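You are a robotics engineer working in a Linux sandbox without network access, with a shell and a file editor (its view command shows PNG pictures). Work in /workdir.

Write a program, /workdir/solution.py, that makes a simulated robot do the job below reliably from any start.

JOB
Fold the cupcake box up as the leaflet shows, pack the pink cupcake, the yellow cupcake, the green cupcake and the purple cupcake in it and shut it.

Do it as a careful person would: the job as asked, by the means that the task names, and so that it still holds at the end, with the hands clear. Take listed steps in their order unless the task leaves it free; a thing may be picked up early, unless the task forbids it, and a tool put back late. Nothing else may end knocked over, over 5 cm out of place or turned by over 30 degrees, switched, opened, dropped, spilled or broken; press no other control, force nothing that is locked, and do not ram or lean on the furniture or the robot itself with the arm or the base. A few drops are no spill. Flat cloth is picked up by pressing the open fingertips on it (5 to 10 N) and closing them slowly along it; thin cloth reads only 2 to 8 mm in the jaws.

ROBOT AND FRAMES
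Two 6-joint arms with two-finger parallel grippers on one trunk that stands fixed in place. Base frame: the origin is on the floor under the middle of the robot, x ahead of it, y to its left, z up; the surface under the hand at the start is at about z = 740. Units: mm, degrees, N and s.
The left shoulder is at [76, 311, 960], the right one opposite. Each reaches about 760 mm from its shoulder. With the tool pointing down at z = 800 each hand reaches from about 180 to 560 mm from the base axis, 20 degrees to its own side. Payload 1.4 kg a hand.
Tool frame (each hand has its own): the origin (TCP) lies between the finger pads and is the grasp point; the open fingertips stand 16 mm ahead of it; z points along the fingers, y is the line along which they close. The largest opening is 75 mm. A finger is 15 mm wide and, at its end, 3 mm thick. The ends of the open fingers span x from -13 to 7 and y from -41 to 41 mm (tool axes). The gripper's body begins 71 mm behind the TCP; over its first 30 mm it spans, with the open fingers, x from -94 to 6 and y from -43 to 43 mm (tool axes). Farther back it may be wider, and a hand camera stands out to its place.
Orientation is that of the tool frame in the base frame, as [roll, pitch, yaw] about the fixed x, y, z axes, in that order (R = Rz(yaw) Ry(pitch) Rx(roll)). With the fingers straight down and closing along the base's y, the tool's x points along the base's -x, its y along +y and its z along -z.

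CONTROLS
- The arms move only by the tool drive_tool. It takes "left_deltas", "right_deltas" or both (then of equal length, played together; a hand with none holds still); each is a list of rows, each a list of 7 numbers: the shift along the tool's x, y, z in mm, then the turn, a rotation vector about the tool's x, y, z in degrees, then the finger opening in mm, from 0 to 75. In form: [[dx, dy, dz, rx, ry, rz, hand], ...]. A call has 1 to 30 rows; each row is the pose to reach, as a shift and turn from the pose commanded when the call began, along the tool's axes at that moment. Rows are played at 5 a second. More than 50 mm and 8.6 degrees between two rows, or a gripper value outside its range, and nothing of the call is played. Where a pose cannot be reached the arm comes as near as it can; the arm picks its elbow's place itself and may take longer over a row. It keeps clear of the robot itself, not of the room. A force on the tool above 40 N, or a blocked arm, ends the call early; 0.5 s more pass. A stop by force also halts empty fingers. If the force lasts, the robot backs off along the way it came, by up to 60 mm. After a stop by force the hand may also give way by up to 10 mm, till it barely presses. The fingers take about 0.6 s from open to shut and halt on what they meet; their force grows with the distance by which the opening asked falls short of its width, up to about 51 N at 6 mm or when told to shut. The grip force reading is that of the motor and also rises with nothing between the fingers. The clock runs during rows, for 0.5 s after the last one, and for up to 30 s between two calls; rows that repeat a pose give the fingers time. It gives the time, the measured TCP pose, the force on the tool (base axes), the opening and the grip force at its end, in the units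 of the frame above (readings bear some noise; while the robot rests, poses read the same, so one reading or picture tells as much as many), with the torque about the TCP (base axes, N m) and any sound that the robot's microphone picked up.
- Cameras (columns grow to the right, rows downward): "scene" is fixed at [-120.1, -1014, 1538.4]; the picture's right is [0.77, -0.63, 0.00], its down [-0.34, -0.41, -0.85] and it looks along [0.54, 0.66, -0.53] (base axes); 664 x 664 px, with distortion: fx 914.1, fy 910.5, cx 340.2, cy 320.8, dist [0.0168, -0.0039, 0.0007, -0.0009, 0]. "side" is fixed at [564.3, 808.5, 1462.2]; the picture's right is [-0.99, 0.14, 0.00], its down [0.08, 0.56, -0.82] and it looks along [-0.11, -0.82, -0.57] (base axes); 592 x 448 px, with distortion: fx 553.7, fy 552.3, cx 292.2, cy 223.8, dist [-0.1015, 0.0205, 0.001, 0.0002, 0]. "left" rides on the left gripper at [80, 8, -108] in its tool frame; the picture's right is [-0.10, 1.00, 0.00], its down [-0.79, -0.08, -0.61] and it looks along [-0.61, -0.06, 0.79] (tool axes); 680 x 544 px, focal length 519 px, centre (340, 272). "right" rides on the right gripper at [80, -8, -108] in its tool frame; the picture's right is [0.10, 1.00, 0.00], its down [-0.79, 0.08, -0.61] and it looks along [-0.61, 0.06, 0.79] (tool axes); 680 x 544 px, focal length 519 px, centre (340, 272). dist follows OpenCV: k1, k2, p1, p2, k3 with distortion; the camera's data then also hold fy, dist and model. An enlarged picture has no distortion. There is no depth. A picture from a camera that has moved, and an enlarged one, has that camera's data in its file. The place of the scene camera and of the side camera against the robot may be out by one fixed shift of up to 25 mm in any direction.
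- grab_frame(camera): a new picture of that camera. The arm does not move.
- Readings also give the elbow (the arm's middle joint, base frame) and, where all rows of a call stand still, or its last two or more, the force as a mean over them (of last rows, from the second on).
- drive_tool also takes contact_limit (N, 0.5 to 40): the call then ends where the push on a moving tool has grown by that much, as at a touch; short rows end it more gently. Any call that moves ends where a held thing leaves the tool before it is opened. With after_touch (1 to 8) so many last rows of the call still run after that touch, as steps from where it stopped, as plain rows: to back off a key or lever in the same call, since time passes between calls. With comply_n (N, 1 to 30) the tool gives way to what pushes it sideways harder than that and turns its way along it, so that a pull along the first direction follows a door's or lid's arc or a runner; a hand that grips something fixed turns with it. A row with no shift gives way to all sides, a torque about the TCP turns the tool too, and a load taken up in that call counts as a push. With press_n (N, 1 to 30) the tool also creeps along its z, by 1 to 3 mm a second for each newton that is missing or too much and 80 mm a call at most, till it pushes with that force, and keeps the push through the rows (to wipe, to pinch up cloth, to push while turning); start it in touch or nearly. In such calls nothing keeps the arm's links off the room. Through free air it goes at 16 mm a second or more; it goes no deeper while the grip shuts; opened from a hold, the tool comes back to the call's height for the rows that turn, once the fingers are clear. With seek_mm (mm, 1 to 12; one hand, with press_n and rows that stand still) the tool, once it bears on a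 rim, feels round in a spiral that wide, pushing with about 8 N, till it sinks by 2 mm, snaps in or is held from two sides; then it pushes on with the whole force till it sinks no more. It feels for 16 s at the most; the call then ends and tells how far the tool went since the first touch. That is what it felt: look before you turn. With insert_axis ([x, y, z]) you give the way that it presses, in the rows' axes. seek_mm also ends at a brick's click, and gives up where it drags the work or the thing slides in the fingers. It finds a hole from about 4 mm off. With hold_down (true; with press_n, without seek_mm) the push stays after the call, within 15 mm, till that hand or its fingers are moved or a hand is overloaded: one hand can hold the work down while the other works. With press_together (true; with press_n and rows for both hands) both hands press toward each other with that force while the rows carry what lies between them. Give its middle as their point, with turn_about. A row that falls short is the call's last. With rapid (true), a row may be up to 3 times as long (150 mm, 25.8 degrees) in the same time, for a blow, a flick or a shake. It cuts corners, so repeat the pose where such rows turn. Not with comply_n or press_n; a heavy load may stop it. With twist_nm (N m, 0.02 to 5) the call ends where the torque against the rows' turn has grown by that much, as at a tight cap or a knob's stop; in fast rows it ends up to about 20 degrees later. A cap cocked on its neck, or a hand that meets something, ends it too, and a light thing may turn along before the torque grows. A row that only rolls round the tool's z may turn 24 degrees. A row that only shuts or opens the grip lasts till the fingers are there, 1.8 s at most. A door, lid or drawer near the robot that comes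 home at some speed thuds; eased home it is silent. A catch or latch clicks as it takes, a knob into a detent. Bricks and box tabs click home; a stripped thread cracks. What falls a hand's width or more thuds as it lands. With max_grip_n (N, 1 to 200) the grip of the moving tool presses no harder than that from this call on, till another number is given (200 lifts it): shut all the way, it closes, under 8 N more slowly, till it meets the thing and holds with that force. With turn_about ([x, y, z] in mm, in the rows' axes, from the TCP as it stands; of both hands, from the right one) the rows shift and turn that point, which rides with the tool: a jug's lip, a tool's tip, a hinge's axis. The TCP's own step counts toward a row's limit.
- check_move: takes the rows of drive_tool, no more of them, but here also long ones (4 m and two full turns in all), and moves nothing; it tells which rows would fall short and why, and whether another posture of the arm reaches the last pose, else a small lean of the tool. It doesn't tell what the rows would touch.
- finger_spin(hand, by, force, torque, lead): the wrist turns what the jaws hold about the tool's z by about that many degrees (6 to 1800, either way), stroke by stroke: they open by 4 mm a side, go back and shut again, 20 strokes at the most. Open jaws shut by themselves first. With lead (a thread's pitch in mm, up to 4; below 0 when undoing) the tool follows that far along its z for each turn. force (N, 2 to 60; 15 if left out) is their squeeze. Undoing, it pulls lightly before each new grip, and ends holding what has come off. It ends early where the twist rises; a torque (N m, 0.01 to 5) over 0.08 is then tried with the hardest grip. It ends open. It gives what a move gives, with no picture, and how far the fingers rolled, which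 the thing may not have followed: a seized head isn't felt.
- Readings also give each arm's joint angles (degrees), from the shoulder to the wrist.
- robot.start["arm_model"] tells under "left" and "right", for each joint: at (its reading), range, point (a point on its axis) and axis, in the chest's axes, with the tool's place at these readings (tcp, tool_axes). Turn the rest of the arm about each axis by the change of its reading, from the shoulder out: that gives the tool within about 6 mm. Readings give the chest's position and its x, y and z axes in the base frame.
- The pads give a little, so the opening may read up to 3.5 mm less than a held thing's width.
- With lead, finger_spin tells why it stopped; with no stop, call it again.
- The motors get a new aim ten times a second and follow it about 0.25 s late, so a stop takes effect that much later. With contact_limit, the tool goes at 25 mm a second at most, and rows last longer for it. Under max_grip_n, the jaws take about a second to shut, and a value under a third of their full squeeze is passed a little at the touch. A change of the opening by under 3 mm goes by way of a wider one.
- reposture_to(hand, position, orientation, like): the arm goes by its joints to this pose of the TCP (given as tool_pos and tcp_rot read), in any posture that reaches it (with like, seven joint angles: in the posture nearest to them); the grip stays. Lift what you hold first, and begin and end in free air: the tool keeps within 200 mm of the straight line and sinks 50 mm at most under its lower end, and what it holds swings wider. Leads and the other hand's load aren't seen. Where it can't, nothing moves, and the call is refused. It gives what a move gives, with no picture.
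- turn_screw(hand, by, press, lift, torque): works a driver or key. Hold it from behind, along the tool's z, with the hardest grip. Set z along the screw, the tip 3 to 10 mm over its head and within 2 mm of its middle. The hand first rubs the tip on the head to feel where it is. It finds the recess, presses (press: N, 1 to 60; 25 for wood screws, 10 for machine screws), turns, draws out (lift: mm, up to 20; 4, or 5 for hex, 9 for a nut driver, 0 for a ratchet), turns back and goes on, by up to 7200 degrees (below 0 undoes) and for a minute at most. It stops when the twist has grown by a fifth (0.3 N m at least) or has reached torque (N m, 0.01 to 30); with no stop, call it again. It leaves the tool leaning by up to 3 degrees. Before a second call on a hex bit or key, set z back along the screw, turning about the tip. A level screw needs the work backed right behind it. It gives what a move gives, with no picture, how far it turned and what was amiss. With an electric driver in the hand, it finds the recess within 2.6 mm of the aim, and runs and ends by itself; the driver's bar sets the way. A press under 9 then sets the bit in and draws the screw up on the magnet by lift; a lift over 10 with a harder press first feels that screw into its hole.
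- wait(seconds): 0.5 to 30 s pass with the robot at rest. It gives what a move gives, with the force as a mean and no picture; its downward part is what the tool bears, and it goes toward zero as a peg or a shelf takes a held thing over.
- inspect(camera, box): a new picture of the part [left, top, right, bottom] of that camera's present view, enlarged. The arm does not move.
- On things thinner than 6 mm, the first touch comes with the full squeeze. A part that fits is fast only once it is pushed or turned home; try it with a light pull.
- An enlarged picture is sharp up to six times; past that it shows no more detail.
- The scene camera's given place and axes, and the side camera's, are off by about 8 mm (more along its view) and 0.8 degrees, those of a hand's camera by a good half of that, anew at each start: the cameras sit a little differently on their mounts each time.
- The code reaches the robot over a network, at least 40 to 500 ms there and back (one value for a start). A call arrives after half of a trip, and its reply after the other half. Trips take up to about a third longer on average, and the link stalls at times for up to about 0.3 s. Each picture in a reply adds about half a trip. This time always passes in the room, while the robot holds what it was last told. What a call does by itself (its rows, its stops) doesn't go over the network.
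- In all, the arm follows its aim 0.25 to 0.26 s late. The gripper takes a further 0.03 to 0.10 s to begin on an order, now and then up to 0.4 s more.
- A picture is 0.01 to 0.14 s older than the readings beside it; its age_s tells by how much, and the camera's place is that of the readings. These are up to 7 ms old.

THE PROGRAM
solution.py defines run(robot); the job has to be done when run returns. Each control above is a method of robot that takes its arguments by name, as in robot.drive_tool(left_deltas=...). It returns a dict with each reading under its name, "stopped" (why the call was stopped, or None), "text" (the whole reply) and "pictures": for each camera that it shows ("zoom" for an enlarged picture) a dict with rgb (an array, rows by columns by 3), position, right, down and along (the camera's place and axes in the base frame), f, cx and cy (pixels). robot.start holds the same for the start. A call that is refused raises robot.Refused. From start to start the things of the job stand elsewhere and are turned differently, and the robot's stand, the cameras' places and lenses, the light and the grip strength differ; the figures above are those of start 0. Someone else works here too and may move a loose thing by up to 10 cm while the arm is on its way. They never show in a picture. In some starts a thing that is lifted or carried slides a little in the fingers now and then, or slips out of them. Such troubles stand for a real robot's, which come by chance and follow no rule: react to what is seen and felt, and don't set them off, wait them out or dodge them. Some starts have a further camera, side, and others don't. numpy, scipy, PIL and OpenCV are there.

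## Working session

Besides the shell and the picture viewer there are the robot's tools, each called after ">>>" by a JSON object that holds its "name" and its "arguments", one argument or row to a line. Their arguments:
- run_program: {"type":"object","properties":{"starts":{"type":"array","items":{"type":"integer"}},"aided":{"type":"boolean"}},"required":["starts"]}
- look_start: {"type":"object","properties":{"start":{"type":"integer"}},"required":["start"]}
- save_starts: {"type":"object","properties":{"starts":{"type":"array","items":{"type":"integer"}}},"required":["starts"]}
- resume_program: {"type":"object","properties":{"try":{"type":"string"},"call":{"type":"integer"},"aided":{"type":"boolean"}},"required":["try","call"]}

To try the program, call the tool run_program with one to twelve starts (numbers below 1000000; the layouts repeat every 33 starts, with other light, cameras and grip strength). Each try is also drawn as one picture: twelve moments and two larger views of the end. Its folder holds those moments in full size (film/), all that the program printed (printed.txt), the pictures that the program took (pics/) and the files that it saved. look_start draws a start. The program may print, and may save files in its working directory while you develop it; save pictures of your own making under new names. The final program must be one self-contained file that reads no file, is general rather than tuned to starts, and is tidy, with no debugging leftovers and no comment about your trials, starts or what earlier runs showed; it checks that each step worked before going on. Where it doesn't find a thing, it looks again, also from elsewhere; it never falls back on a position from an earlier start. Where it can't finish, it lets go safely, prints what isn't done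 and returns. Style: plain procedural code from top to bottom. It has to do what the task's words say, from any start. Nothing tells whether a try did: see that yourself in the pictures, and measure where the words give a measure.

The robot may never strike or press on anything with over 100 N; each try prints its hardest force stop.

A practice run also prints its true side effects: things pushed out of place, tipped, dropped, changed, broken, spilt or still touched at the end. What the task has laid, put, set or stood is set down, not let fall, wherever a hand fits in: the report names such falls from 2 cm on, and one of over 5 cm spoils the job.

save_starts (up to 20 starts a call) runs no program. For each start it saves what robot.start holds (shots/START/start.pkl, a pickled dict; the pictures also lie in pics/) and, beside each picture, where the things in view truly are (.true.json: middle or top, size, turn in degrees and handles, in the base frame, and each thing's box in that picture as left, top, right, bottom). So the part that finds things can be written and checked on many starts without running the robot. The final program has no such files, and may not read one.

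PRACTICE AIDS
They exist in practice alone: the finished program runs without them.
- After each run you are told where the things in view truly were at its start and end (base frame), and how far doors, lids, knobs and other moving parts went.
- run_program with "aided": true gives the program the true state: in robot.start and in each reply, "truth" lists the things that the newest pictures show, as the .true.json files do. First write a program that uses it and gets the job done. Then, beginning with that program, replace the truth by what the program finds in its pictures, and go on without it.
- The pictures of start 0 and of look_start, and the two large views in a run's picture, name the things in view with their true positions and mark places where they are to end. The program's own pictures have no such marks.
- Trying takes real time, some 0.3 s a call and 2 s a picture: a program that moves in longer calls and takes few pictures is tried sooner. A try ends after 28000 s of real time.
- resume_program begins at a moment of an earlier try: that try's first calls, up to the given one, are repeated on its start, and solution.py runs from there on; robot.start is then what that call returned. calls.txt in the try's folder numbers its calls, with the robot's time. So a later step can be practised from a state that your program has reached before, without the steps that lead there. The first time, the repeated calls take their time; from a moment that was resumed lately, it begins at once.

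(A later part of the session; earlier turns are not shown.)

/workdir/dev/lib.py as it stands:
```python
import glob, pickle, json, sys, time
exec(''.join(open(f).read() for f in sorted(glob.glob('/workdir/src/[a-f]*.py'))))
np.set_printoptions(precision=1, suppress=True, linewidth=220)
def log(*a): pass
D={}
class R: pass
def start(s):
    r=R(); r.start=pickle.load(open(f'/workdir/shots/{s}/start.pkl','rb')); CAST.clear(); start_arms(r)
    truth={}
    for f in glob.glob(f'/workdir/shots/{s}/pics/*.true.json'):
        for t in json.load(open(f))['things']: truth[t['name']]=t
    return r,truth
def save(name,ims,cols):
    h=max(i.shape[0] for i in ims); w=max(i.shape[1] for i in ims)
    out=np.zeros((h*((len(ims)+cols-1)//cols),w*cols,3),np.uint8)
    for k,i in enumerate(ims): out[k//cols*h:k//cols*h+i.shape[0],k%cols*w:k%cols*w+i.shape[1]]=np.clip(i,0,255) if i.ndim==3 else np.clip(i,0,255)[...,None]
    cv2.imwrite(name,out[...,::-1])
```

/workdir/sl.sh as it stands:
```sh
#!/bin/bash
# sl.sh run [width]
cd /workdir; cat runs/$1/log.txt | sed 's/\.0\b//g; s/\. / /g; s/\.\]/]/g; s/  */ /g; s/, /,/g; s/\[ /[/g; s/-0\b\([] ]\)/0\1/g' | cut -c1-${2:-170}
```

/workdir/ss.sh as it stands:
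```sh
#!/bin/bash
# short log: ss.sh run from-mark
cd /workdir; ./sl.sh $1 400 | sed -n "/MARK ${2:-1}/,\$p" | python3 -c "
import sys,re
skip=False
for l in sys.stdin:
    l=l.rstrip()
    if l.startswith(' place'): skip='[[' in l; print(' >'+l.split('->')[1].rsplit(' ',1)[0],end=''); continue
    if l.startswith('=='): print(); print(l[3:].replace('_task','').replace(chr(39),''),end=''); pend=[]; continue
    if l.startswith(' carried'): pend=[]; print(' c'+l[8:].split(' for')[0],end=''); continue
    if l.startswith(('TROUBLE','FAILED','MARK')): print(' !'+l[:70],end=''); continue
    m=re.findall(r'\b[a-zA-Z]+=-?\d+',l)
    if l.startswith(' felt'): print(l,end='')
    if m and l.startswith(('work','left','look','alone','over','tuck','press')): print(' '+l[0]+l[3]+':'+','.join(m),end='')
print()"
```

```bash
cd /workdir; ./ss.sh 094_start12 1 | cut -c1-330 | head -24; echo; grep -n "work t12[56]\|alone t12[78]" runs/094_start12/log.txt | head -3; echo; for s in 6 8 10 12 13 17 19 34 49 35 38; do echo "== $s"; awk '/== roll_task/{f=1} f&&/^(hold|near|work|alone)/' runs/094_start$s/log.txt | awk '/^hold/{g=1} g' | head -7 | tail -5 | cut -c1-190; done
```

```text
 !MARK 1 call 116 t228 {'drive_tool': (72,104),'grab_frame': (34,32),'in
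lever (left side,55) t228 > [[360,0,-105],[440,-40,-75]] c 2 [396 15 -129] c 2 [369 6 -111] !TROUBLE an arm was held up: stopped in row 12 (right hand): the force 
lever (right side,55) t375 > [[400,0,-105]] c 1 [400 0 -103] wk:rs=48,B=19,ls=10 lt:rs=16,B=5,ls=1 lk:rs=18,B=3
fold (right side,104) t447 > [] felt -0.5 wk:rs=99,rbe=-2 lt:rs=57
tilt (left side,55) t485 > [] wk:rs=50,B=20,ls=49 lt:rs=57,B=4,ls=25
fold (left side,104) t534 > [] felt -1.6 wk:B=3,ls=102,lbe=-2 lt:ls=58
squeeze (left side,155) t570 > [[400,40,-90]] lt:ls=58 c 1 [402 26 -91] wk:ls=139,lfe=-8,lbe=-8 lt:ls=83,lfe=0,lbe=-1
squeeze (left side,172) t631 > [] wk:ls=146,lfe=-21,lbe=-21 lt:ls=89,lfe=-16,lbe=-16
squeeze (right side,155) t672 > [[400,-80,-60]] lt:ls=90 c 1 [401 -75 -60] wk:rs=136,rfe=-3 lt:rs=81,rfe=-1
squeeze (right side,172) t734 > [[360,-80,-120],[400,-120,-195]] lt:ls=90 c 1 [359 -82 -120] lt:rs=81 c 1 [397 -125 -195] wk:rs=145,rfe=-19,rbe=-19 lt:rs=89,rfe=-15,rbe=-15 !MARK 2 call 343 t832 {'drive_tool': (221,486),'grab_frame': (68,58),'i
ear (left back ear,155) t832 > [] wk:F=1,I=0,ls=92,lbe=148 lt:F=-2,ls=90,lbe=88
ear (right back ear,155) t896 > [[400,-160,-180]] lt:rs=89 c 1 [399 -158 -180] wk:rfe=-13,rbe=145,F=3,B=-1 lt:rs=89,rbe=87,F=0,B=1
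ear (right front ear,155) t982 > [[400,-40,-210]] lt:rs=89 c 1 [401 -48 -211] wk:rfe=151,B=2 lt:rs=90,rfe=89,B=0
ear (left front ear,155) t1064 > [[360,-40,-195]] lt:rs=90 c 1 [364 -43 -195] wk:lfe=152 lt:ls=90,lfe=91 !MARK 3 call 450 t1134 {'drive_tool': (296,669),'grab_frame': (82,68),'
tilt (front,32) t1134 > [[360,-120,-165]] lt:rs=90 c 1 [362 -116 -165] wk:F=32 lt:rs=90,F=15
roll () t1218 > [[360,-120,-180]] lt:rs=90 c 1 [360 -124 -179] wk:F=88,T=75,I=12 an:F=82,T=19,I=109 an:T=0,I=126,B=2 an:T=14,I=113 an:F=49,T=20,I=70,lfe=89
roll () t1292 > [] wk:F=90,T=40,I=82,lfe=91 !TROUBLE an arm was held up: stopped in row 6 (left hand): the held thi
roll () t1349 > [[400,-80,-180]] lt:rs=90 c 1 [400 -87 -181] wk:F=82,T=0,I=121,lfe=91 an:T=2 an:T=-4,I=128 an:T=10,I=118 an:F=52,T=18,I=74
roll () t1433 > [[400,-80,-180]] lt:rs=90 c 1 [400 -88 -181] wk:F=90,T=34,I=89 an:F=81,T=24,I=104,lfe=89,lbe=86 an:F=91,T=57,I=123 an:T=60,I=119 an:F=52,T=24,I=74
roll () t1504 > [[400,-80,-180]] lt:rs=90 c 1 [400 -88 -181] wk:rfe=91,F=90,T=35,I=90,lfe=91 an:rfe=89,rbe=85,F=85,I=102,lfe=89 an:F=91,T=57,I=122 an:T=60,I=120 an:F=52,T=24,I=75
roll () t1575 > [[400,-80,-180]] lt:rs=90 c 1 [400 -87 -181] wk:rfe=91,F=90,T=34,I=89,lfe=91 an:rfe=89,F=85,T=32,I=104,lfe=89 an:F=89,T=2,I=139 an:T=30,I=118 an:F=52,T=24,I=79
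roll () t1643 > [[400,-80,-180]] lt:rs=90 c 1 [400 -85 -181] wk:F=90,T=32,I=92 an:F=82,T=22,I=107 an:F=91,T=56,I=123 an:T=60,I=119 an:F=52,T=24,I=79 !FAILED roll the front wall it did not work in 8 tries !MARK end call 678 t1714 {'drive_tool': (455,962),'grab_frame': (114,87

264:work t1264 l [  0. -62.  41.] e [-1.  3.  5.] F [ 2. -1. -3.] w61 r [33. 30.  5.] e [ 2.  1. -2.] F [  0.  -0. -15.] w0 F=88 T=75 I=12 
266:alone t1278 l [  5. -66.   6.] e [  3.  -4. -12.] F [-0.  0. -1.] w44 box(362,-115,742,-178 t0) F=82 T=19 I=109 
267:alone t1280 l [  3. -66.  10.] e [  5.  -4. -11.] F [ 1. -1.  0.] w42 box(357,-101,744,-178 t1) T=0 I=126 B=2 

== 6
work t1272 r [ -1. -63.  37.] e [-1. -0.  1.] F [ 0. -0. -2.] w60 l [-32.  33.   4.] e [-2.  1. -3.] F [ -1.  -1. -17.] w0 F=88 T=82 I=12 
alone t1286 r [ -6. -60.  12.] e [-9. -3. -8.] F [ 1.  2. -3.] w42 box(433,-55,741,-2 t0) T=97 I=43 
alone t1288 r [ -4. -78.  16.] e [-8. -2. -7.] F [ 1. -1.  1.] w8 box(432,-51,746,-2 t1) F=90 T=74 I=106 
alone t1292 r [ -5. -78.  11.] e [-7. -2. -4.] F [-0. -0. -0.] w9 box(433,-51,742,-2 t0) 
alone t1296 r [  1. -58.  89.] e [-1. -1. -5.] F [-1.  1.  1.] w74 box(433,-51,741,-2 t0) T=78 I=102 
== 8
work t1240 l [  1. -65.  40.] e [0. 0. 3.] F [ 1. -0. -3.] w60 r [31. 30.  9.] e [ 1. -0.  2.] F [ -1.  -3. -21.] w0 I=11 T=77 F=90 lfe=90 
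alone t1253 l [  8. -64.   7.] e [  8.  -7. -13.] F [-1.  1. -2.] w42 box(391,-124,741,179 t0) I=48 T=92 F=88 rfe=90 
alone t1255 l [  5. -82.  11.] e [  7.  -6. -12.] F [1. 1. 1.] w8 box(390,-128,745,180 t2) I=108 T=72 F=90 B=2 
alone t1258 l [  5. -80.   8.] e [ 6. -5. -7.] F [0. 0. 1.] w9 box(391,-128,743,180 t1) I=105 T=75 
alone t1262 l [  2. -58.  88.] e [ 1. -2. -6.] F [0. 0. 1.] w75 box(392,-128,741,179 t0) I=102 T=77 
== 10
work t1258 r [  3. -64.  43.] e [0. 0. 6.] F [-0.  2. -4.] w61 l [ 0. 21.  4.] e [-1. -0. -3.] F [  0.  -4. -16.] w0 F=90 I=15 T=69 
alone t1273 r [ -1. -64.   7.] e [-10.  -7. -12.] F [ 1.  1. -2.] w42 box(440,-28,741,-1 t0) I=43 T=97 
alone t1275 r [  1. -81.  14.] e [-7. -4. -8.] F [ 0. -1.  1.] w8 box(442,-22,746,-2 t1) I=106 T=74 
alone t1278 r [  0. -81.  10.] e [-6. -3. -6.] F [ 2.  1. -0.] w9 box(443,-22,743,-1 t1) I=104 T=76 
alone t1282 r [  4. -59.  88.] e [-1. -1. -6.] F [-0. -0.  0.] w75 box(444,-23,741,-1 t0) I=102 
== 12
work t1264 l [  0. -62.  41.] e [-1.  3.  5.] F [ 2. -1. -3.] w61 r [33. 30.  5.] e [ 2.  1. -2.] F [  0.  -0. -15.] w0 F=88 T=75 I=12 
alone t1278 l [  5. -66.   6.] e [  3.  -4. -12.] F [-0.  0. -1.] w44 box(362,-115,742,-178 t0) F=82 T=19 I=109 
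alone t1280 l [  3. -66.  10.] e [  5.  -4. -11.] F [ 1. -1.  0.] w42 box(357,-101,744,-178 t1) T=0 I=126 B=2 
alone t1282 l [  4. -65.  11.] e [ 3. -2. -3.] F [-1.  0.  1.] w44 box(360,-102,744,-178 t2) T=14 I=113 
alone t1286 l [  5. -76.  87.] e [ 1. -1. -5.] F [ 0. -1. -0.] w75 box(365,-132,741,-178 t0) F=49 T=20 I=70 lfe=89 
== 13
work t1337 l [ -1. -63.  38.] e [0. 2. 3.] F [-0.  1. -3.] w60 r [30. 30.  5.] e [ 1.  1. -2.] F [ -0.  -4. -19.] w0 F=89 T=73 I=16 
alone t1351 l [  2. -63.   9.] e [ 4. -4. -9.] F [-1.  1. -3.] w42 box(400,-21,741,-178 t0) T=95 I=46 lfe=90 
alone t1354 l [ -1. -81.  13.] e [ 5. -2. -8.] F [0. 0. 0.] w8 box(398,-26,746,-177 t0) T=67 I=113 
alone t1357 l [  1. -80.  10.] e [ 3. -2. -4.] F [-1. -0.  1.] w9 box(400,-25,744,-178 t0) T=71 I=109 
alone t1365 l [ -0. -77.  87.] e [ 0. -2. -5.] F [-1.  0.  1.] w75 box(402,-41,741,-178 t0) F=52 T=54 I=62 
== 17
work t1396 r [ -0. -63.  40.] e [-0.  2.  3.] F [-1. -0. -4.] w60 l [-2. 42.  0.] e [-0.  3. -3.] F [ -0.  -2. -17.] w0 F=90 T=75 I=12 
alone t1413 r [ -8. -62.  13.] e [-9. -3. -7.] F [ 0.  0. -3.] w42 box(404,-88,741,0 t0) rfe=90 T=97 B=3 I=42 
alone t1416 r [ -7. -81.  17.] e [-7. -1. -6.] F [0. 0. 1.] w8 box(405,-82,745,0 t1) T=77 I=104 
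alone t1419 r [ -7. -80.  13.] e [-7. -2. -2.] F [ 1. -0.  0.] w9 box(405,-84,742,0 t0) T=79 I=101 
alone t1423 r [ -3. -58.  90.] e [-3. -1. -4.] F [0. 1. 0.] w75 box(405,-86,741,0 t0) 
== 19
work t1368 l [  3. -67.  38.] e [ 2. -2.  0.] F [-1.  1. -4.] w60 r [-26.  31.   4.] e [ 4.  2. -2.] F [ -0.  -4. -18.] w0 I=11 F=90 T=81 
alone t1383 l [ 11. -66.   7.] e [ 13.  -6. -12.] F [ 1.  0. -1.] w43 box(397,11,742,179 t0) rs=90 I=42 F=88 T=96 
alone t1385 l [  9. -84.  15.] e [ 7. -5. -8.] F [ 1. -0.  1.] w9 box(402,7,747,-180 t1) I=105 F=90 B=1 T=76 
alone t1389 l [ 10. -83.  12.] e [ 5. -3. -4.] F [ 0. -1.  1.] w9 box(405,6,744,180 t1) I=102 T=78 
alone t1393 l [  7. -61.  90.] e [ 2. -2. -3.] F [-1. -0.  1.] w75 box(405,8,741,-180 t0) I=101 
== 34
work t2096 l [ -0. -65.  42.] e [0. 3. 9.] F [-0. -0. -3.] w60 r [ 2. 40.  3.] e [ 2.  3. -1.] F [  1.  -1. -19.] w0 F=90 T=72 I=12 
alone t2109 l [  6. -63.   8.] e [  7.  -6. -12.] F [-0.  1. -3.] w42 box(437,-124,741,179 t0) T=97 I=43 
alone t2111 l [  2. -82.  11.] e [  6.  -3. -12.] F [ 2. -1.  0.] w8 box(435,-131,743,180 t1) rs=90 rfe=90 T=67 I=113 
alone t2115 l [  3. -82.  11.] e [ 5. -3. -5.] F [ 0. -1.  1.] w9 box(436,-131,743,179 t0) T=69 I=111 
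alone t2119 l [  1. -78.  88.] e [-0. -2. -6.] F [ 1. -0.  0.] w75 box(438,-147,741,178 t0) F=52 T=55 I=63 
== 49
work t1389 l [ -2. -63.  42.] e [-0.  4.  6.] F [-1.  0. -3.] w60 r [33. 26.  6.] e [ 3. -1. -1.] F [  0.  -3. -17.] w0 F=90 T=68 I=13 
alone t1401 l [  1. -64.  13.] e [ 2. -4. -5.] F [-0.  1. -2.] w42 box(339,-25,741,179 t0) F=88 T=97 I=44 
alone t1403 l [ -0. -81.  18.] e [ 3. -2. -3.] F [-0. -0.  1.] w8 box(337,-30,745,179 t0) T=75 I=105 
alone t1406 l [ -0. -81.  14.] e [ 2. -3.  0.] F [-1.  0.  0.] w9 box(338,-28,742,179 t0) T=79 I=102 
alone t1410 l [ -2. -60.  88.] e [ 0. -2. -4.] F [-1.  0.  1.] w75 box(338,-28,741,179 t0) 
== 35
work t1282 l [  0. -64.  43.] e [-0.  2.  6.] F [-0.  2. -4.] w60 r [33. 31.  5.] e [ 3.  2. -2.] F [  0.  -3. -15.] w0 F=90 T=70 I=15 
alone t1295 l [  7. -64.   9.] e [  8.  -5. -11.] F [-0.  1. -2.] w42 box(404,-110,741,-180 t0) F=88 T=97 I=44 
alone t1297 l [  6. -81.  12.] e [  8.  -3. -11.] F [0. 0. 2.] w8 box(401,-114,744,179 t1) F=90 T=71 I=109 
alone t1301 l [  5. -81.  10.] e [ 6. -3. -6.] F [ 0. -1. -0.] w9 box(402,-114,743,179 t1) T=75 I=105 
alone t1305 l [ -1. -60.  89.] e [ 1. -2. -5.] F [-0.  0.  1.] w75 box(402,-113,741,179 t0) I=102 
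== 38
work t1268 l [ -1. -65.  42.] e [1. 4. 4.] F [-0. -1. -3.] w60 r [-30.  26.   4.] e [ 1. -0. -3.] F [  0.  -2. -15.] w0 F=90 T=72 I=12 
alone t1282 l [  5. -64.  13.] e [ 7. -5. -7.] F [ 0.  1. -2.] w42 box(382,-24,741,180 t0) F=88 T=97 I=43 
alone t1284 l [  3. -82.  15.] e [ 7. -2. -8.] F [ 0. -0.  1.] w8 box(381,-30,743,180 t0) F=90 T=72 I=108 
alone t1287 l [  2. -82.  14.] e [ 4. -2. -2.] F [ 0. -0.  0.] w9 box(383,-30,743,180 t1) T=76 I=104 
alone t1291 l [ -0. -61.  91.] e [ 1. -1. -3.] F [0. 1. 0.] w75 box(383,-30,742,180 t0) I=102 
```

```bash
cd /workdir; ./ss.sh 094_start15 0 | cut -c1-420 | head -8; echo; awk '/^MARK 1/{f=1} f' runs/094_start15/log.txt | grep -n "" | sed -n '28,75p' | cut -c1-220
```

```text
 !MARK 0 call 41 t88 {'drive_tool': (21,36),'grab_frame': (18,24),'inspe !MARK 1 call 122 t278 {'drive_tool': (78,126),'grab_frame': (34,38),'in
lever (right side,55) t278 > [[480,-120,-225]] c 2 [475 -125 -218] wk:rs=50,B=15,ls=6 lt:rs=15,F=2,B=3,ls=1 lk:rs=19,B=0
fold (right side,104) t383 > [] felt 2.1 wk:rs=101 lt:rs=58
tilt (left side,55) t421 > [[480,-480,-240],[480,-120,-390]] lt:rs=58 c 1 [483 -480 -241] lt:rs=58 c 1 [488 -292 -315] > [[480,-80,-315]] lt:rs=58 c 1 [488 -235 -316] lt:rs=54 c 1 [489 -201 -315] > [[480,-80,-315]] !TROUBLE the box cannot be moved that way
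tilt (left side,55) t562 > [[440,0,-315]] !TROUBLE the box cannot be moved that way
tilt (left side,55) t580 > [[480,-120,-390]] !TROUBLE the box cannot be moved that way
tilt (left side,55) t596 > [[480,-80,-315]] !TROUBLE the box cannot be moved that way
tilt (left side,55) t621 > [[440,0,-315]] !TROUBLE the box cannot be moved that way

28:   way right [1] margin 16
29:near t434 r [101. -35.  31.] e [2. 2. 0.] F [-1. -1. -1.] w40 
30:take t436 r [ 83. -34.  41.] e [-1. -5.  7.] F [ 1. -0. -1.] w2 box(484,-129,743,140 t1) rs=78 F=0 
31:work t441 r [ 82. -33.  37.] e [ 1. -1.  3.] F [-2. -1. -1.] w2 box(478,-477,742,120 t0) 
32:left t442 r [110. -14.  76.] e [ 1. -3. -1.] F [1. 2. 1.] w40 box(479,-478,742,119 t0) rs=58 
33:look n13 c181  t452 
34:   carried 1 [ 483. -480. -241.] for [ 480. -480. -240.]
35:   way right [10] margin 14
36:near t464 r [101.  38.  31.] e [ 2.  1. -1.] F [-0. -2. -0.] w40 
37:take t466 r [83. 36. 38.] e [-3. -3.  4.] F [-0.  0. -1.] w2 box(483,-481,742,119 t0) rs=78 
38:work t471 r [84. 36. 39.] e [-4. -1.  4.] F [ 3. -1. -1.] w2 box(474,-305,741,44 t0) 
39:left t473 r [96. 52. 73.] e [-3. -1. -4.] F [ 1. -1.  0.] w40 box(484,-292,741,44 t0) rs=58 
40:look n14 c193  t483 
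41:   carried 1 [ 488. -292. -315.] for [ 481. -300. -315.]
42:   place [ 488. -292. -315.] -> [[480.0, -80.0, -315.0]] 4.0s
43:   way right [15] margin 5
44:near t496 r [103.  37.  33.] e [2. 2. 2.] F [-0.  1. -0.] w40 
45:take t498 r [82. 37. 33.] e [-2. -0. -1.] F [-1. -0.  0.] w2 box(485,-294,742,44 t0) rs=79 
46:work t500 r [83. 39. 37.] e [-0. -2.  2.] F [-0.  2. -0.] w2 box(486,-233,743,44 t1) 
47:left t502 r [109.  57.  73.] e [-3. -1. -4.] F [ 4. -1. -0.] w40 box(484,-234,742,44 t0) rs=58 
48:look n15 c204  t508 
49:   carried 1 [ 488. -235. -316.] for [ 486. -229. -315.]
50:   way right [8] margin 4
51:near t521 r [105. -32.  35.] e [2. 2. 4.] F [ 0. -0. -1.] w40 box(484,-236,741,44 t0) rs=56 
52:take t523 r [ 83. -34.  45.] e [ 5. -2. 10.] F [-1.  1. -3.] w2 box(491,-235,742,45 t0) rs=80 
53:work t525 r [ 86. -30.  44.] e [-2. -6. 10.] F [ 4.  1. -1.] w2 box(486,-199,742,44 t0) 
54:left t526 r [113.   3.  65.] e [-4. -1. -7.] F [ 1. -0.  1.] w40 box(484,-201,742,44 t0) rs=54 
55:look n16 c214  t531 
56:   carried 1 [ 489. -201. -315.] for [ 486. -188. -315.]
57:   place [ 489. -201. -315.] -> [[480.0, -80.0, -315.0]] 3.5s
58:TROUBLE the box cannot be moved that way
59:state t531 l [153. 505. 369.] e [-1.  1. -1.] F [-1. -1. -0.] w75 r [-248.   65.  325.] e [ 0. -0.  1.] F [-1.  0. -1.] w75 
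60:   fit q0.76 ['left back ear'] moved 0
61:   fit q0.78 ['left back ear'] moved 0
62:look n17 c230 F~5(-0) T~-21(-0) I~15(0)  t562 
63:== tilt_task ('left side', 55.0) t562
64:   place [ 488. -202. -315.] -> [[440.0, 0.0, -315.0]] 1.4s
65:TROUBLE the box cannot be moved that way
66:state t562 l [163. 392. 358.] e [0. 3. 1.] F [-0.  0. -1.] w75 r [-214.  -20.  231.] e [-1. -0.  0.] F [-0. -0. -0.] w75 
67:look n18 c236 F~4(-0) T~-22(-0) I~16(0)  t580 
68:== tilt_task ('left side', 55.0) t580
69:   place [ 489. -201. -315.] -> [[480.0, -120.0, -390.0]] 1.1s
70:TROUBLE the box cannot be moved that way
71:state t580 l [158. 502. 371.] e [ 1. -2.  3.] F [0. 0. 0.] w75 r [-244.   72.  327.] e [ 0. -0. -1.] F [ 0.  2. -0.] w75 
72:   fit q0.78 ['left back ear'] moved 0
73:look n19 c246 F~5(-0) T~-24(-0) I~17(0)  t596 
74:== tilt_task ('left side', 55.0) t596
75:   place [ 489. -202. -315.] -> [[480.0, -80.0, -315.0]] 1.5s
```

```bash
cd /workdir; ./ss.sh 094_start34 3 | cut -c1-520; cat src/e_plan.py
```

```text
 !MARK 3 call 443 t1115 {'drive_tool': (290,679),'grab_frame': (85,75),'
tilt (front,32) t1115 > False !TROUBLE there is no room to work on the box
tilt (front,32) t1115 > False !TROUBLE there is no room to work on the box
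tilt (front,32) t1115 > False !TROUBLE there is no room to work on the box
tilt (front,32) t1115 > [[440,-160,180]] c 1 [437 -160 180] > [[480,-80,255],[520,-120,285]] c 1 [486 -83 254] c 1 [518 -118 285] > [[480,-80,255],[440,-160,180]] c 1 [484 -79 256] c 1 [448 -162 180] > [[480,-80,270],[520,-120,285]] c 1 [484 -82 269] c 1 [519 -117 285] !TROUBLE the box does not go where it should
tilt (front,32) t1494 > [[480,-80,255],[440,-160,180]] c 1 [484 -83 255] c 1 [448 -162 180] > [[440,-120,225],[520,-40,285]] c 1 [444 -119 224] wk:rs=90 c 1 [517 -50 284] > [[480,-80,255],[440,-160,180]] c 1 [487 -85 257] c 1 [447 -162 180] > [[440,-120,225],[520,-40,285]] c 1 [448 -120 225] wk:rs=90 c 1 [519 -49 284] !TROUBLE the box does not go where it should
tilt (front,32) t1803 > [[480,-80,255],[440,-160,180]] c 1 [485 -87 256] c 1 [449 -162 180] > [[480,-80,270],[520,-120,285]] c 1 [485 -81 269] c 1 [521 -116 285] wk:B=-2,F=32 lt:B=0,F=15
roll () t2008 > [[480,-80,255],[440,-120,180]] c 1 [488 -83 255] c 1 [448 -123 180] felt -4.2 wk:F=90,T=72,I=12 an:T=97,I=43 an:rs=90,rfe=90,T=67,I=113 an:T=69,I=111 an:F=52,T=55,I=63
roll () t2124 > [[440,-120,180]] lt:F=48 c 1 [444 -128 179] wk:F=90 an:rs=90,F=82,T=39,I=92 an:rbe=89,F=90,lbe=86,T=68,I=112 an:T=74,I=106 an:I=104 !FAILED roll the front wall it did not work in 8 tries !MARK end call 772 t2199 {'drive_tool': (498,1259),'grab_frame': (145,1


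# ---------------------------------------------------------------- choosing where and how to work

# A motion is a list of phases, a phase a list of steps, all in the frame of the box's base.
# A task is a list of the motions that one hand could do, or two such lists: the worker's and the helper's.

BOX = {"place": None, "angles": {}, "clicks": 0, "aside": set(), "goal": np.zeros(3), "shunned": [], "forked": None, "squeezed": [], "upright": set(),
       "worked": {}, "held": set()}


def stacked(motions):
    rows = [[s for phase in motion for s in phase] for motion in motions]
    return [np.array([[s[i] for s in row] for row in rows]) for i in range(4)] + [sum(map(len, motions[0][:5]))]


def room_around(balls, cakes=None):
    """How far an arm's balls are from the table, the things that stand about and the cupcakes."""
    height = balls[..., 2] - TABLE_Z
    room = np.minimum(height, map_value("tall", balls) + 0.4 * height - 20.0)
    for cake in CAKES.values() if cakes is None else cakes:
        room = np.minimum(room, np.linalg.norm(balls - cake - UP * CAKE, axis=-1) - CAKE)
    return room - RADII


def ease(hand, stack, B, cakes=None):
    """For each motion, how far it stays from all that limits the arm, and the balls of the arm along it."""
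    T, force = B @ stack[0], stack[2] @ B[:3, :3].T
    q = joints_at(hand, T)
    margin = np.minimum(q - LOW, HIGH - q).min((-1, -2))
    margin = np.minimum(margin, (q[..., 2].min(-1) - 26.0) / 2)
    balls = np.zeros((len(q), 2 * q.shape[1], len(RADII), 3))
    near = margin > 0
    if near.any():
        q, bend = q[near], give(hand, (T[near], stack[1][near], force[near], stack[3][near]))
        lead = np.linalg.norm((chain(hand, q + bend)[0] - chain(hand, q)[0])[..., :3, 3], axis=-1).max(-1)
        support = np.where(force[near][..., 2] < -6.5, map_value("table", tip_of(T[near])), 99.0).min(-1)
        q = np.concatenate([q, q + bend - ARM[hand]["offsets"]], 1)
        balls[near] = arm_balls(hand, q)
        room = room_around(balls[near][:, :T.shape[1]], cakes)
        strain = np.abs(bend).max((-1, -2))
        margins = [joint_margin(hand, q).min(-1), room.min((-1, -2)), 4.0 * (15.0 - strain), (116.0 - lead) / 2, support - 12.0]
        margin[near] = np.min(margins, axis=0).clip(max=16.0) - 0.1 * strain
    return margin, balls[:, np.arange(balls.shape[1]) % T.shape[1] < stack[4]]


def best_way(stacks, B, workers):
    """The margin, the worker and the motion of each hand that suit a task best with the box at B."""
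    best = (-99.0, None, None)
    for worker in workers:
        margin, balls = ease(worker, stacks[0], B)
        if len(stacks) == 1 or margin.max() <= max(best[0], 0.0):
            best = max(best, (margin.max() - 50.0 * (len(stacks) - 1), worker, [margin.argmax()]), key=lambda way: way[0])
            continue
        other, other_balls = ease(OTHER[worker], stacks[1], B)
        for i in np.argsort(-margin)[:6]:
            for j in np.argsort(-other):
                if min(margin[i], other[j]) <= max(best[0], 0.0):
                    break
                gap = arms_gap(balls[i], other_balls[j]) / 3.0 - 10.0
                best = max(best, (min(margin[i], other[j], gap), worker, [i, j]), key=lambda way: way[0])
    return best


def box_points(angles, names=PANELS):
    return np.vstack([apply(folded(name, angles), PANELS[name]["outline"]) for name in names])


def laid(points, places):
    """Where points of the box lie on the table, for each of these places."""
    spots = (points[:, 0] + 1j * points[:, 1]) * np.exp(1j * np.radians(places[..., 2:])) + places[..., :1] + 1j * places[..., 1:2]
    return np.stack([spots.real, spots.imag], -1)


def off_the_robot(*states):
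    """A test of places: whether the box, in each of these states, keeps off the robot's shoulder plate."""
    points = np.vstack([apply(move, box_points(angles)) for move, angles in states])
    return lambda places: laid(points[points[:, 2] > 75.0], places)[..., 0].min(-1, initial=999.0) > 192.0


def box_room(places, resting=np.zeros((0, 3))):
    """For each place, how far the box is from other things, and it and the resting points from the table's edge."""
    outline = np.vstack([box_points(BOX["angles"]), [[x, y, 0] for x in (-72, 0, 72) for y in range(-50, 100, 40)],
                         apply(folded("lid", BOX["angles"]), [[x, y, 0] for x in (-72, 0, 72) for y in range(150, 300, 40)])])
    points = laid(outline, places)
    reach = 570.0 - np.hypot(places[..., 0] - 60.0, np.abs(places[..., 1]) - 300.0)
    clear = map_value("tall", points)
    for cake in (spot for colour, spot in CAKES.items() if not packed(colour)):
        clear = np.minimum(clear, np.hypot(points[..., 0] - cake[0], points[..., 1] - cake[1]) - CAKE)
    return np.min([clear.min(-1) - 15.0, (points[..., 0] - 130.0 - 55.0 * (outline[:, 2] > 80.0)).min(-1), reach,
                   map_value("table", laid(np.vstack([resting, [[-30, -20, 0], [30, -20, 0], [0, 110, 0]]]), places)).min(-1) - 10.0], axis=0)


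GRID_CORNER, GRID_STEP = np.array([240.0, -480.0, 0.0]), np.array([40.0, 40.0, 15.0])
GRID = np.indices((11, 22, 24)).transpose(1, 2, 3, 0) * GRID_STEP + GRID_CORNER


def way_length(a, b):
    return np.linalg.norm((b - a) * [1, 1, 3], axis=-1)


def way_to(goal, room):
    """The places through which the box can slide to the goal, with one corner at most; None if there is no way."""
    here = BOX["place"]

    def free(a, b, shares):
        cells = (a[..., None, :] + (b - a)[..., None, :] * shares[:, None] - GRID_CORNER) / GRID_STEP
        cells[..., 2] %= 24
        return ndimage.map_coordinates(room, np.moveaxis(cells, -1, 0), order=1, mode="nearest").min(-1)

    least = min(free(here, here, np.zeros(1)) - 2.0, 0.0)
    corners = np.vstack([here, GRID[room[..., :24] > 0]])
    corners[:, 2] = here[2] + wrap(corners[:, 2] - here[2])
    goals = np.column_stack([np.tile(goal[:2], (len(corners), 1)), corners[:, 2] + wrap(goal[2] - corners[:, 2])])
    shares = np.linspace(0.0, 1.0, 13)
    good = np.minimum(free(here, corners, shares), free(corners, goals, shares)) >= least
    if not good.any():
        return None
    i = np.where(good, way_length(here, corners) + way_length(corners, goals) + 100.0 * (np.arange(len(good)) > 0), np.inf).argmin()
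    return [corners[i], goals[i]][int(i == 0):]


def best_place(tasks, resting, suits=()):
    """The merit of the best place, a near one where each of these tasks is easy, and the way there; None if there is none."""
    here = BOX["place"]
    stacks = [[stacked(motions) for motions in task] for task in tasks]
    room = box_room(GRID).clip(max=30.0)
    room = np.concatenate([room, room[..., :1]], -1)
    places = np.vstack([here, GRID[box_room(GRID, resting) > 0]])
    places[:, 2] = here[2] + wrap(places[:, 2] - here[2])
    costs = way_length(here, places) / 120.0 + 2.0
    costs[0] = 0.0 if box_room(here, resting) > -10 else 50.0
    for place in BOX["shunned"]:
        costs += 12.0 * (way_length(np.column_stack([places[:, :2], place[2] + wrap(places[:, 2] - place[2])]), place) < 70.0)
    if not walls_to_hold():
        costs[1:] += np.maximum(np.linalg.norm(places[1:, :2] - WORK[:2], axis=1) - 80.0, 0.0) / 15.0
        costs += np.maximum(np.abs(places[:, 2] - here[2]) - 8.0, 0.0) ** 0.5
    for test in suits:
        costs += 50.0 * ~test(places)
    best = (-30.0, None)
    for i in np.argsort(costs):
        if 12.0 - costs[i] < best[0]:
            break
        merit = 12.0
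        for stack in stacks:
            if merit - costs[i] > best[0] and merit > 0:
                merit = min(merit, best_way(stack, place_pose(places[i]), SIDE)[0])
        if merit > 2.0 and merit - costs[i] > best[0]:
            way = way_to(places[i], room) if i else []
            best = best if way is None else (merit - costs[i], way)
    return best


def cost_of(task):
    """How hard a task is with the box where it is, or a short way off."""
    stacks = [stacked(motions) for motions in task]
    shifts = np.array([[0, 0, 0], [0, 0, 30], [0, 0, -30], [0, 0, 60], [0, 0, -60]])
    places = [BOX["place"]] + [np.r_[WORK[:2], BOX["place"][2]] + change for change in shifts]
    return next((i for i, place in enumerate(places) if best_way(stacks, place_pose(place), SIDE)[0] > 4.0), len(places))


def prepare(task, workers=SIDE):
    """The worker and the motions, in the robot's frame, for a task with the box where it is."""
    B = place_pose(BOX["place"])
    margin, worker, chosen = best_way([stacked(motions) for motions in task], B, workers)
    log("   way", worker, [int(i) for i in chosen or []], "margin %.0f" % margin)
    if margin < 0:
        raise Trouble("the box is out of reach")
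    return (worker, *([moved(B, phase) for phase in motions[i]] for motions, i in zip(task, chosen)))
```

```bash
cd /workdir; awk '/^MARK 0/{f=1} /^MARK 1/{f=0} f' runs/094_start49/log.txt | grep -A60 "aside purple" | cut -c1-200 | head -64
```

```text
aside purple [690.2  -5.6 740. ] [540. 120. 740.]
   transfer purple [690.2  -5.6 740. ] [540. 120. 740.] right 50 margin 3
      miss [ 0.1 -0.2 -0. ]
at t209 r [ 34. 422.  23.] e [2. 3. 8.] F [0. 2. 0.] w75 
grip t216 r [ 32. 418.  15.] e [ 0. -1.  0.] F [ 1.  3. -0.] w0 pu(717,6,761 t0) 
      spotted [699.4  -0.4 740. ]
TROUBLE the cupcake is not in the hand
state t226 l [-502.  290.  368.] e [ 1. -1. -4.] F [-1. -0.  1.] w75 r [162. -71. 373.] e [ 2. -3.  2.] F [-1. -1. -0.] w75 
look n9 c119  t231 
aside purple [699.4  -0.4 740. ] [640. 180. 740.]
   transfer purple [699.4  -0.4 740. ] [640. 180. 740.] left 53 margin -2
      miss [-0.2 -0.3  0. ]
   ODD ['stopped in row 5 (left hand): the force on the tool passed its limit at 40 N (the readings are from after the stop); the commanded pose is now the measured one']
TROUBLE an arm was held up: stopped in row 5 (left hand): the force on the tool passed its limit at 40 N (the readings are from after the stop); the commanded pose is now the measured one
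state t244 l [ 41. 435.  49.] e [0. 0. 0.] F [ 3.  4. -2.] w75 r [ 81. -88. 325.] e [0. 0. 0.] F [-1.  0. -0.] w75 
anchor t252 l [-405.  228.  267.] e [-0.  0. -0.] F [-1. -2. -3.] w75 
anchor t253 r [ 81. -88. 325.] e [ 0. -0.  0.] F [0. 0. 0.] w75 
look n11 c132 T~4(-0) I~-5(-0)  t253 
aside purple [699.4  -0.4 740. ] [640. 180. 740.]
   transfer purple [699.4  -0.4 740. ] [640. 180. 740.] left 53 margin -2
      miss [-0.3 -0.4  0. ]
   ODD ['stopped in row 5 (left hand): the force on the tool passed its limit at 40 N (the readings are from after the stop); the commanded pose is now the measured one']
TROUBLE an arm was held up: stopped in row 5 (left hand): the force on the tool passed its limit at 40 N (the readings are from after the stop); the commanded pose is now the measured one
state t267 l [ 35. 433.  30.] e [0. 0. 0.] F [ 1. -0.  0.] w75 r [ 81. -88. 325.] e [0. 0. 0.] F [-0.  1.  0.] w75 
anchor t275 l [-405.  227.  267.] e [ 0. -0. -1.] F [-0. -1. -2.] w75 
anchor t276 r [ 81. -88. 325.] e [0. 0. 0.] F [-1.  0. -0.] w75 
look n13 c145 T~4(-0) I~-6(-0)  t276 
TROUBLE stays purple
```

```bash
cd /workdir; grep -h -A3 "transfer .* \(44\|50\|53\|55\) margin" runs/08[789]_*/log.txt runs/094*/log.txt | grep -v "^--\|miss" | cut -c1-150 | paste - - - | sed 's/   */ /g' | cut -c1-260; grep -h "^at " runs/089*/log.txt runs/094*/log.txt | sed 's/.* e \[\(.*\)\] F.*/\1/' | awk '{print int($3)}' | sort -n | uniq -c | tr '\n' ';'
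```

```text
 transfer pink [666.4 137.7 740. ] [560. 280. 740.] left 44 margin 12	at t99 l [-103. 475. 19.] e [-1. 1. 4.] F [ 2. 2. -1.] w75 box(340,-202,741,-57 t0) pi(680,144,761 t0) ye(366,39,761 t0) gr(558,85,761 t0) pu(70	grip t104 l [-102. 475. 17.] e [0. 1. 2.] F [
 transfer green [560. 200. 740.] [458.7 -78.8 743. ] left 44 margin 12	at t2034 l [ -51. -262. 19.] e [-1. -2. 4.] F [-1. 0. 0.] w75 	grip t2038 l [ -50. -262. 17.] e [ 0. -2. 2.] F [-1. -1. 0.] w42 
 transfer purple [742. 210.9 740. ] [500. 300. 740.] left 50 margin -2	at t146 l [-88. 473. 19.] e [-0. -1. 4.] F [ 2. 0. -0.] w75 	grip t150 l [-89. 474. 18.] e [-1. -0. 2.] F [ 1. -0. -1.] w42 
 transfer pink [666.5 137.3 740. ] [560. 280. 740.] left 44 margin 12	at t98 l [-102. 476. 20.] e [1. 1. 5.] F [-0. 1. -1.] w75 box(340,-202,741,-57 t0) pi(680,144,761 t0) ye(366,39,761 t0) gr(558,85,761 t0) pu(708,2	grip t103 l [-103. 475. 16.] e [-1. 0. 1.] 
 transfer purple [692.8 -5.6 740. ] [560. 120. 740.] right 50 margin -1	 ODD ['stopped in row 24 (right hand): the arm was blocked; the commanded pose is now the measured one']	TROUBLE an arm was held up: stopped in row 24 (right hand): the arm was blocked; th
state t197 l [-409. 221. 268.] e [0. 0. 0.] F [-0. 0. 1.] w75 r [ 27. 342. 77.] e [0. 0. 0.] F [ 1. 3. -0.] w75 	 transfer purple [692.8 -5.6 740. ] [560. 120. 740.] right 50 margin -1	 ODD ['stopped in row 1 (right hand): the arm was blocked (hand on somethin
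TROUBLE an arm was held up: stopped in row 1 (right hand): the arm was blocked (hand on something outside); the commanded pose is now the measured one	 transfer purple [692.8 -5.6 740. ] [560. 120. 740.] right 50 margin -1	at t249 r [ 31. 396. 2.] e [ -2. -25.
grip t256 r [ 32. 404. 5.] e [ -1. -17. -10.] F [ 1. 5. -8.] w0 	 transfer purple [693.3 -4.5 740. ] [560. 120. 740.] right 50 margin -3	at t288 r [ 27. 289. -28.] e [ -1. -26. -43.] F [-0. -5. -3.] w75 box(433,-148,742,-57 t0) pu(740,20,761 t0) 
grip t295 r [ 37. 305. 9.] e [ 4. -8. -7.] F [-1. -1. -6.] w0 box(434,-147,742,-56 t0) 	 transfer green [440. 240. 740.] [ 417.8 -122.6 743. ] left 44 margin 12	at t2087 l [ 47. -315. 16.] e [1. 0. 1.] F [1. 0. 0.] w74 
grip t2092 l [ 47. -315. 15.] e [ 1. -0. -0.] F [ 1. 0. -0.] w42 	 transfer purple [687.5 -56.1 740. ] [560. 120. 740.] right 50 margin 8	at t200 r [ 3. -395. 19.] e [-1. -0. 4.] F [-1. -5. 0.] w75 
grip t205 r [ 3. -395. 18.] e [-1. -0. 3.] F [-0. 0. 0.] w41 pu(705,-50,765 t0) 	 transfer green [560. 200. 740.] [ 416.4 -117.3 743. ] left 44 margin 12	at t2148 l [ -79. -311. 17.] e [1. 0. 2.] F [-1. 0. -0.] w75 
grip t2153 l [ -81. -311. 18.] e [-1. -0. 3.] F [-0. -1. -0.] w41 	 transfer purple [638.2 61.4 740. ] [540. 260. 740.] left 44 margin 12	at t106 l [ 108. -329. 18.] e [ 1. -1. 3.] F [-2. -1. -1.] w75 
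grip t111 l [ 108. -328. 18.] e [ 0. -0. 3.] F [-1. -0. -0.] w42 	 transfer pink [666.6 136.6 740. ] [560. 280. 740.] left 44 margin 12	at t95 l [-103. 476. 19.] e [-1. 2. 4.] F [-0. 0. -0.] w75 box(340,-202,741,-57 t0) pi(680,144,761 t0) ye(366,39,761 t0) gr(
grip t100 l [-101. 475. 18.] e [0. 1. 3.] F [1. 0. 0.] w42 	 transfer purple [692.5 -6.3 740. ] [560. 120. 740.] right 50 margin 1	at t191 r [ 33. 435. 52.] e [-0. 15. 37.] F [-0. 5. -3.] w75 
grip t198 r [ 32. 422. 18.] e [-2. 1. 3.] F [ 0. -1. -0.] w0 pu(716,9,761 t0) 	 transfer purple [701.7 1.5 740. ] [640. 100. 740.] left 53 margin -1	at t232 l [ 44. 440. 51.] e [11. 9. 36.] F [ 5. 4. -4.] w75 
grip t236 l [ 31. 432. 17.] e [-1. 1. 2.] F [ 1. 1. -0.] w40 	 transfer purple [676.3 40.9 740. ] [600. 200. 740.] left 44 margin 6	at t163 l [-70. 409. 16.] e [-0. -0. 1.] F [1. 1. 0.] w75 
grip t168 l [-71. 409. 15.] e [-1. 0. -0.] F [-0. -0. -0.] w42 	 transfer yellow [420. 300. 740.] [408.5 -89.4 743. ] left 44 margin 12	at t2274 l [ 153. -302. 16.] e [1. 1. 1.] F [-0. -0. 0.] w75 
grip t2278 l [ 152. -303. 15.] e [ 0. -0. -0.] F [-1. -0. 0.] w41 	 transfer green [500. 300. 740.] [508.1 -49.7 743. ] left 44 margin 12	at t1959 l [ 73. -294. 15.] e [3. 1. 0.] F [-0. -1. -1.] w75 
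grip t1964 l [ 70. -295. 16.] e [-0. -0. 1.] F [ 0. -0. -1.] w41 	 transfer yellow [651.6 105.9 740. ] [580. 260. 740.] left 44 margin 12	at t205 l [-216. -118. 18.] e [-0. -1. 3.] F [-1. 1. -0.] w75 
grip t210 l [-216. -118. 18.] e [-0. -0. 3.] F [-0. 1. -0.] w42 	 transfer pink [252.1 96.9 740. ] [620. 340. 740.] left 44 margin 11	at t206 l [ 152. -202. 16.] e [-1. -3. 1.] F [ 0. 1. -0.] w75 
grip t211 l [ 154. -201. 15.] e [ 1. -2. 0.] F [-0. 0. -0.] w42 pi(244,101,762 t0) 	 transfer purple [660.6 86. 740. ] [360. 340. 740.] left 44 margin 12	at t208 l [-147. -303. 18.] e [-1. -1. 3.] F [-1. 0. 0.] w75 
grip t214 l [-147. -303. 17.] e [-1. -1. 2.] F [ 1. -0. -0.] w41 	 transfer pink [460. 340. 740.] [ 417.7 -120. 743. ] left 44 margin 12	at t2183 l [ 66. -414. 15.] e [ 1. -0. 0.] F [-1. -1. -1.] w74 
grip t2188 l [ 65. -414. 15.] e [ 0. -0. 0.] F [-1. 0. 0.] w42 	 transfer pink [500. 280. 740.] [398.2 9.2 743. ] left 44 margin 12	 spotted [413.5 234.1 740. ]
 transfer pink [413.5 234.1 740. ] [398.2 9.2 743. ] left 44 margin 12	at t2377 l [-103. -181. 16.] e [ 1. -1. 1.] F [ 0. -1. -0.] w75 pi(407,234,761 t0) 	grip t2382 l [-104. -180. 16.] e [-0. -0. 0.] F [-0. 0. -1.] w42 
 transfer purple [639.4 59.7 740. ] [500. 260. 740.] left 44 margin 12	at t144 l [ 106. -330. 19.] e [-1. -1. 4.] F [-1. 0. -0.] w75 	grip t149 l [ 106. -330. 19.] e [-1. -1. 4.] F [-1. 0. -0.] w42 
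 transfer purple [685.3 -56.8 740. ] [540. 120. 740.] right 50 margin 8	at t215 r [ 6. -393. 16.] e [ 1. -0. 1.] F [ 0. -2. 0.] w75 	grip t220 r [ 6. -394. 16.] e [ 1. -1. 1.] F [ 0. -0. 0.] w40 pu(704,-45,762 t0) 
 transfer pink [663.7 136.7 740. ] [540. 280. 740.] left 44 margin 12	at t103 l [-103. 474. 18.] e [-1. 1. 3.] F [ 1. 2. -1.] w75 box(340,-202,741,-57 t0) pi(680,144,761 t0) ye(366,39,761 t0) gr(558,85,761 t0) pu(7	grip t108 l [-103. 473. 16.] e [-2. 0. 1.] F 
 transfer purple [690.2 -5.6 740. ] [540. 120. 740.] right 50 margin 3	at t209 r [ 34. 422. 23.] e [2. 3. 8.] F [0. 2. 0.] w75 	grip t216 r [ 32. 418. 15.] e [ 0. -1. 0.] F [ 1. 3. -0.] w0 pu(717,6,761 t0) 
 transfer purple [699.4 -0.4 740. ] [640. 180. 740.] left 53 margin -2	 ODD ['stopped in row 5 (left hand): the force on the tool passed its limit at 40 N (the readings are from after the stop); the commanded pose is no	TROUBLE an arm was held up: stopped in r
 transfer purple [699.4 -0.4 740. ] [640. 180. 740.] left 53 margin -2	 ODD ['stopped in row 5 (left hand): the force on the tool passed its limit at 40 N (the readings are from after the stop); the commanded pose is no	TROUBLE an arm was held up: stopped in r
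 transfer purple [699.4 -0.4 740. ] [387.4 84.1 743. ] right 53 margin -2	 spotted [733.7 9.7 740. ]	 transfer purple [733.7 9.7 740. ] [387.4 84.1 743. ] left 0 margin -6
 transfer pink [580. 260. 740.] [505.7 -44.4 743. ] left 44 margin 12	 spotted [612.7 291. 740. ]	 transfer pink [612.7 291. 740. ] [505.7 -44.4 743. ] left 44 margin 12
at t2113 l [ -44. -317. 17.] e [0. 1. 2.] F [-1. -1. -1.] w75 	grip t2117 l [ -45. -316. 16.] e [-1. 1. 1.] F [-0. 1. 0.] w42 	 transfer pink [419.7 323.4 740. ] [458.2 -55.6 743. ] left 44 margin 12
at t1919 l [ 197. -273. 15.] e [ 1. 1. -0.] F [ 0. -0. -0.] w75 	grip t1924 l [ 195. -274. 15.] e [-1. 0. 0.] F [ 0. -0. -0.] w39 	
      3 0;     11 1;     20 2;     36 3;     38 4;     14 5;      6 6;      1 8;      1 36;      1 37;
```

```bash
cd /workdir; cat dev/t16.py | head -30; sed -n 108,120p runs/094_start49/calls.txt; awk '/^MARK 5/{f=1} f' runs/094_start49/log.txt | grep -A14 "transfer purple" | cut -c1-200 | head -24
```

```text
exec(open('/workdir/dev/lib.py').read())
def at(run,n):
    d=pickle.load(open('/workdir/runs/%s/look%03d.pkl'%(run,n),'rb')); ck=pickle.load(open('/workdir/runs/%s/ck_0.pkl'%run,'rb'))
    for g in ('ARM','BOX'): globals()[g].update(d[g])
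    CAKES.clear(); CAKES.update(d['CAKES']); MAP.update(ck['MAP']); CAMERAS.update(ck['CAMERAS']); BOX['shunned']=[]
def show(tag,task,resting=((-60,0,0),(60,0,0)),states=(),suits=()):
    t=time.time(); m,w=best_place([task],np.array(resting),[off_the_robot(box_state(),*states),*suits]); print('  ',tag,[len(x) for x in task],'%.0f'%m,w is not None and np.round(w).tolist(),'%.0fs'%(time.time()-t))
if __name__=='__main__':
  for run,n in (('088_start4',54),('088_start4',56),('088_start14',56),('088_start0',51),('088_start5',58)):
    at(run,n); print(run,n,BOX['place'].round(),{k:round(v) for k,v in BOX['angles'].items() if k in('flap','back','lid')})
    show('raise',raise_task(50.),states=[box_state(back=25.),box_state(back=50.)]); show('ear',ear_task('right back ear',155.))
    BOX['angles'].update(back=41.,lid=10.); show('shut',shut_task(),UNDER_TRAY,suits=[suits_packing])
  for run,n in (('088_start4',31),('088_start14',35)):
    at(run,n); BOX['angles']['front']=0.; show('tiltF',tilt_task('front',32.),across('front',0,30),tipped('front',32.))
  at('088_start16',8); print(best_transfer(CAKES['purple'],np.array([560,120,740.]),[s for c,s in CAKES.items() if c!='purple']))
108 221.2 s drive_tool
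109 225.6 s drive_tool
110 225.8 s grab_frame
111 226.0 s grab_frame
112 226.2 s grab_frame
113 226.4 s grab_frame
114 228.8 s drive_tool
115 231.1 s drive_tool
116 231.2 s inspect
117 231.4 s grab_frame
118 231.6 s grab_frame
119 231.9 s inspect
120 240.7 s drive_tool
   transfer purple [699.4  -0.4 740. ] [387.4  84.1 743. ] right 53 margin -2
      miss None
      spotted [733.7   9.7 740. ]
   transfer purple [733.7   9.7 740. ] [387.4  84.1 743. ] left 0 margin -6
TROUBLE the purple cupcake is out of reach
state t2221 l [ 258. -230.  369.] e [-1. -0. -3.] F [-1. -0.  0.] w74 r [-176.  384.  376.] e [3. 1. 3.] F [ 0. -0. -2.] w75 
   fit q0.84 ['right wing'] moved 0
look n73 c932  t2235 
   transfer purple [733.7   9.7 740. ] [387.1  84.5 743. ] left 0 margin -6
TROUBLE the purple cupcake is out of reach
state t2235 l [149. -87. 300.] e [ 1. -1. -3.] F [-0. -0.  0.] w74 r [ 24. 324. 336.] e [-0.  1. -0.] F [1. 0. 0.] w75 
   fit q0.83 ['right wing'] moved 1
look n74 c944  t2257 
   transfer purple [733.7   9.7 740. ] [387.2  84.5 743. ] left 0 margin -6
TROUBLE the purple cupcake is out of reach
state t2257 l [149. -86. 302.] e [ 1. -0. -1.] F [-0.  0.  1.] w74 r [ 26. 323. 337.] e [ 2. -0.  1.] F [-2. -0. -2.] w75 
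   fit q0.85 ['right wing'] moved 0
look n75 c956  t2278 
   transfer purple [733.7   9.7 740. ] [387.3  84.5 743. ] left 0 margin -6
TROUBLE the purple cupcake is out of reach
state t2278 l [148. -88. 302.] e [ 0. -2. -1.] F [-1. -1.  1.] w74 r [ 25. 323. 339.] e [ 1. -0.  2.] F [-1.  0. -0.] w75 
   fit q0.86 ['right wing'] moved 1
look n76 c968  t2300 
   transfer purple [733.7   9.7 740. ] [387.3  84.5 743. ] left 0 margin -6
```

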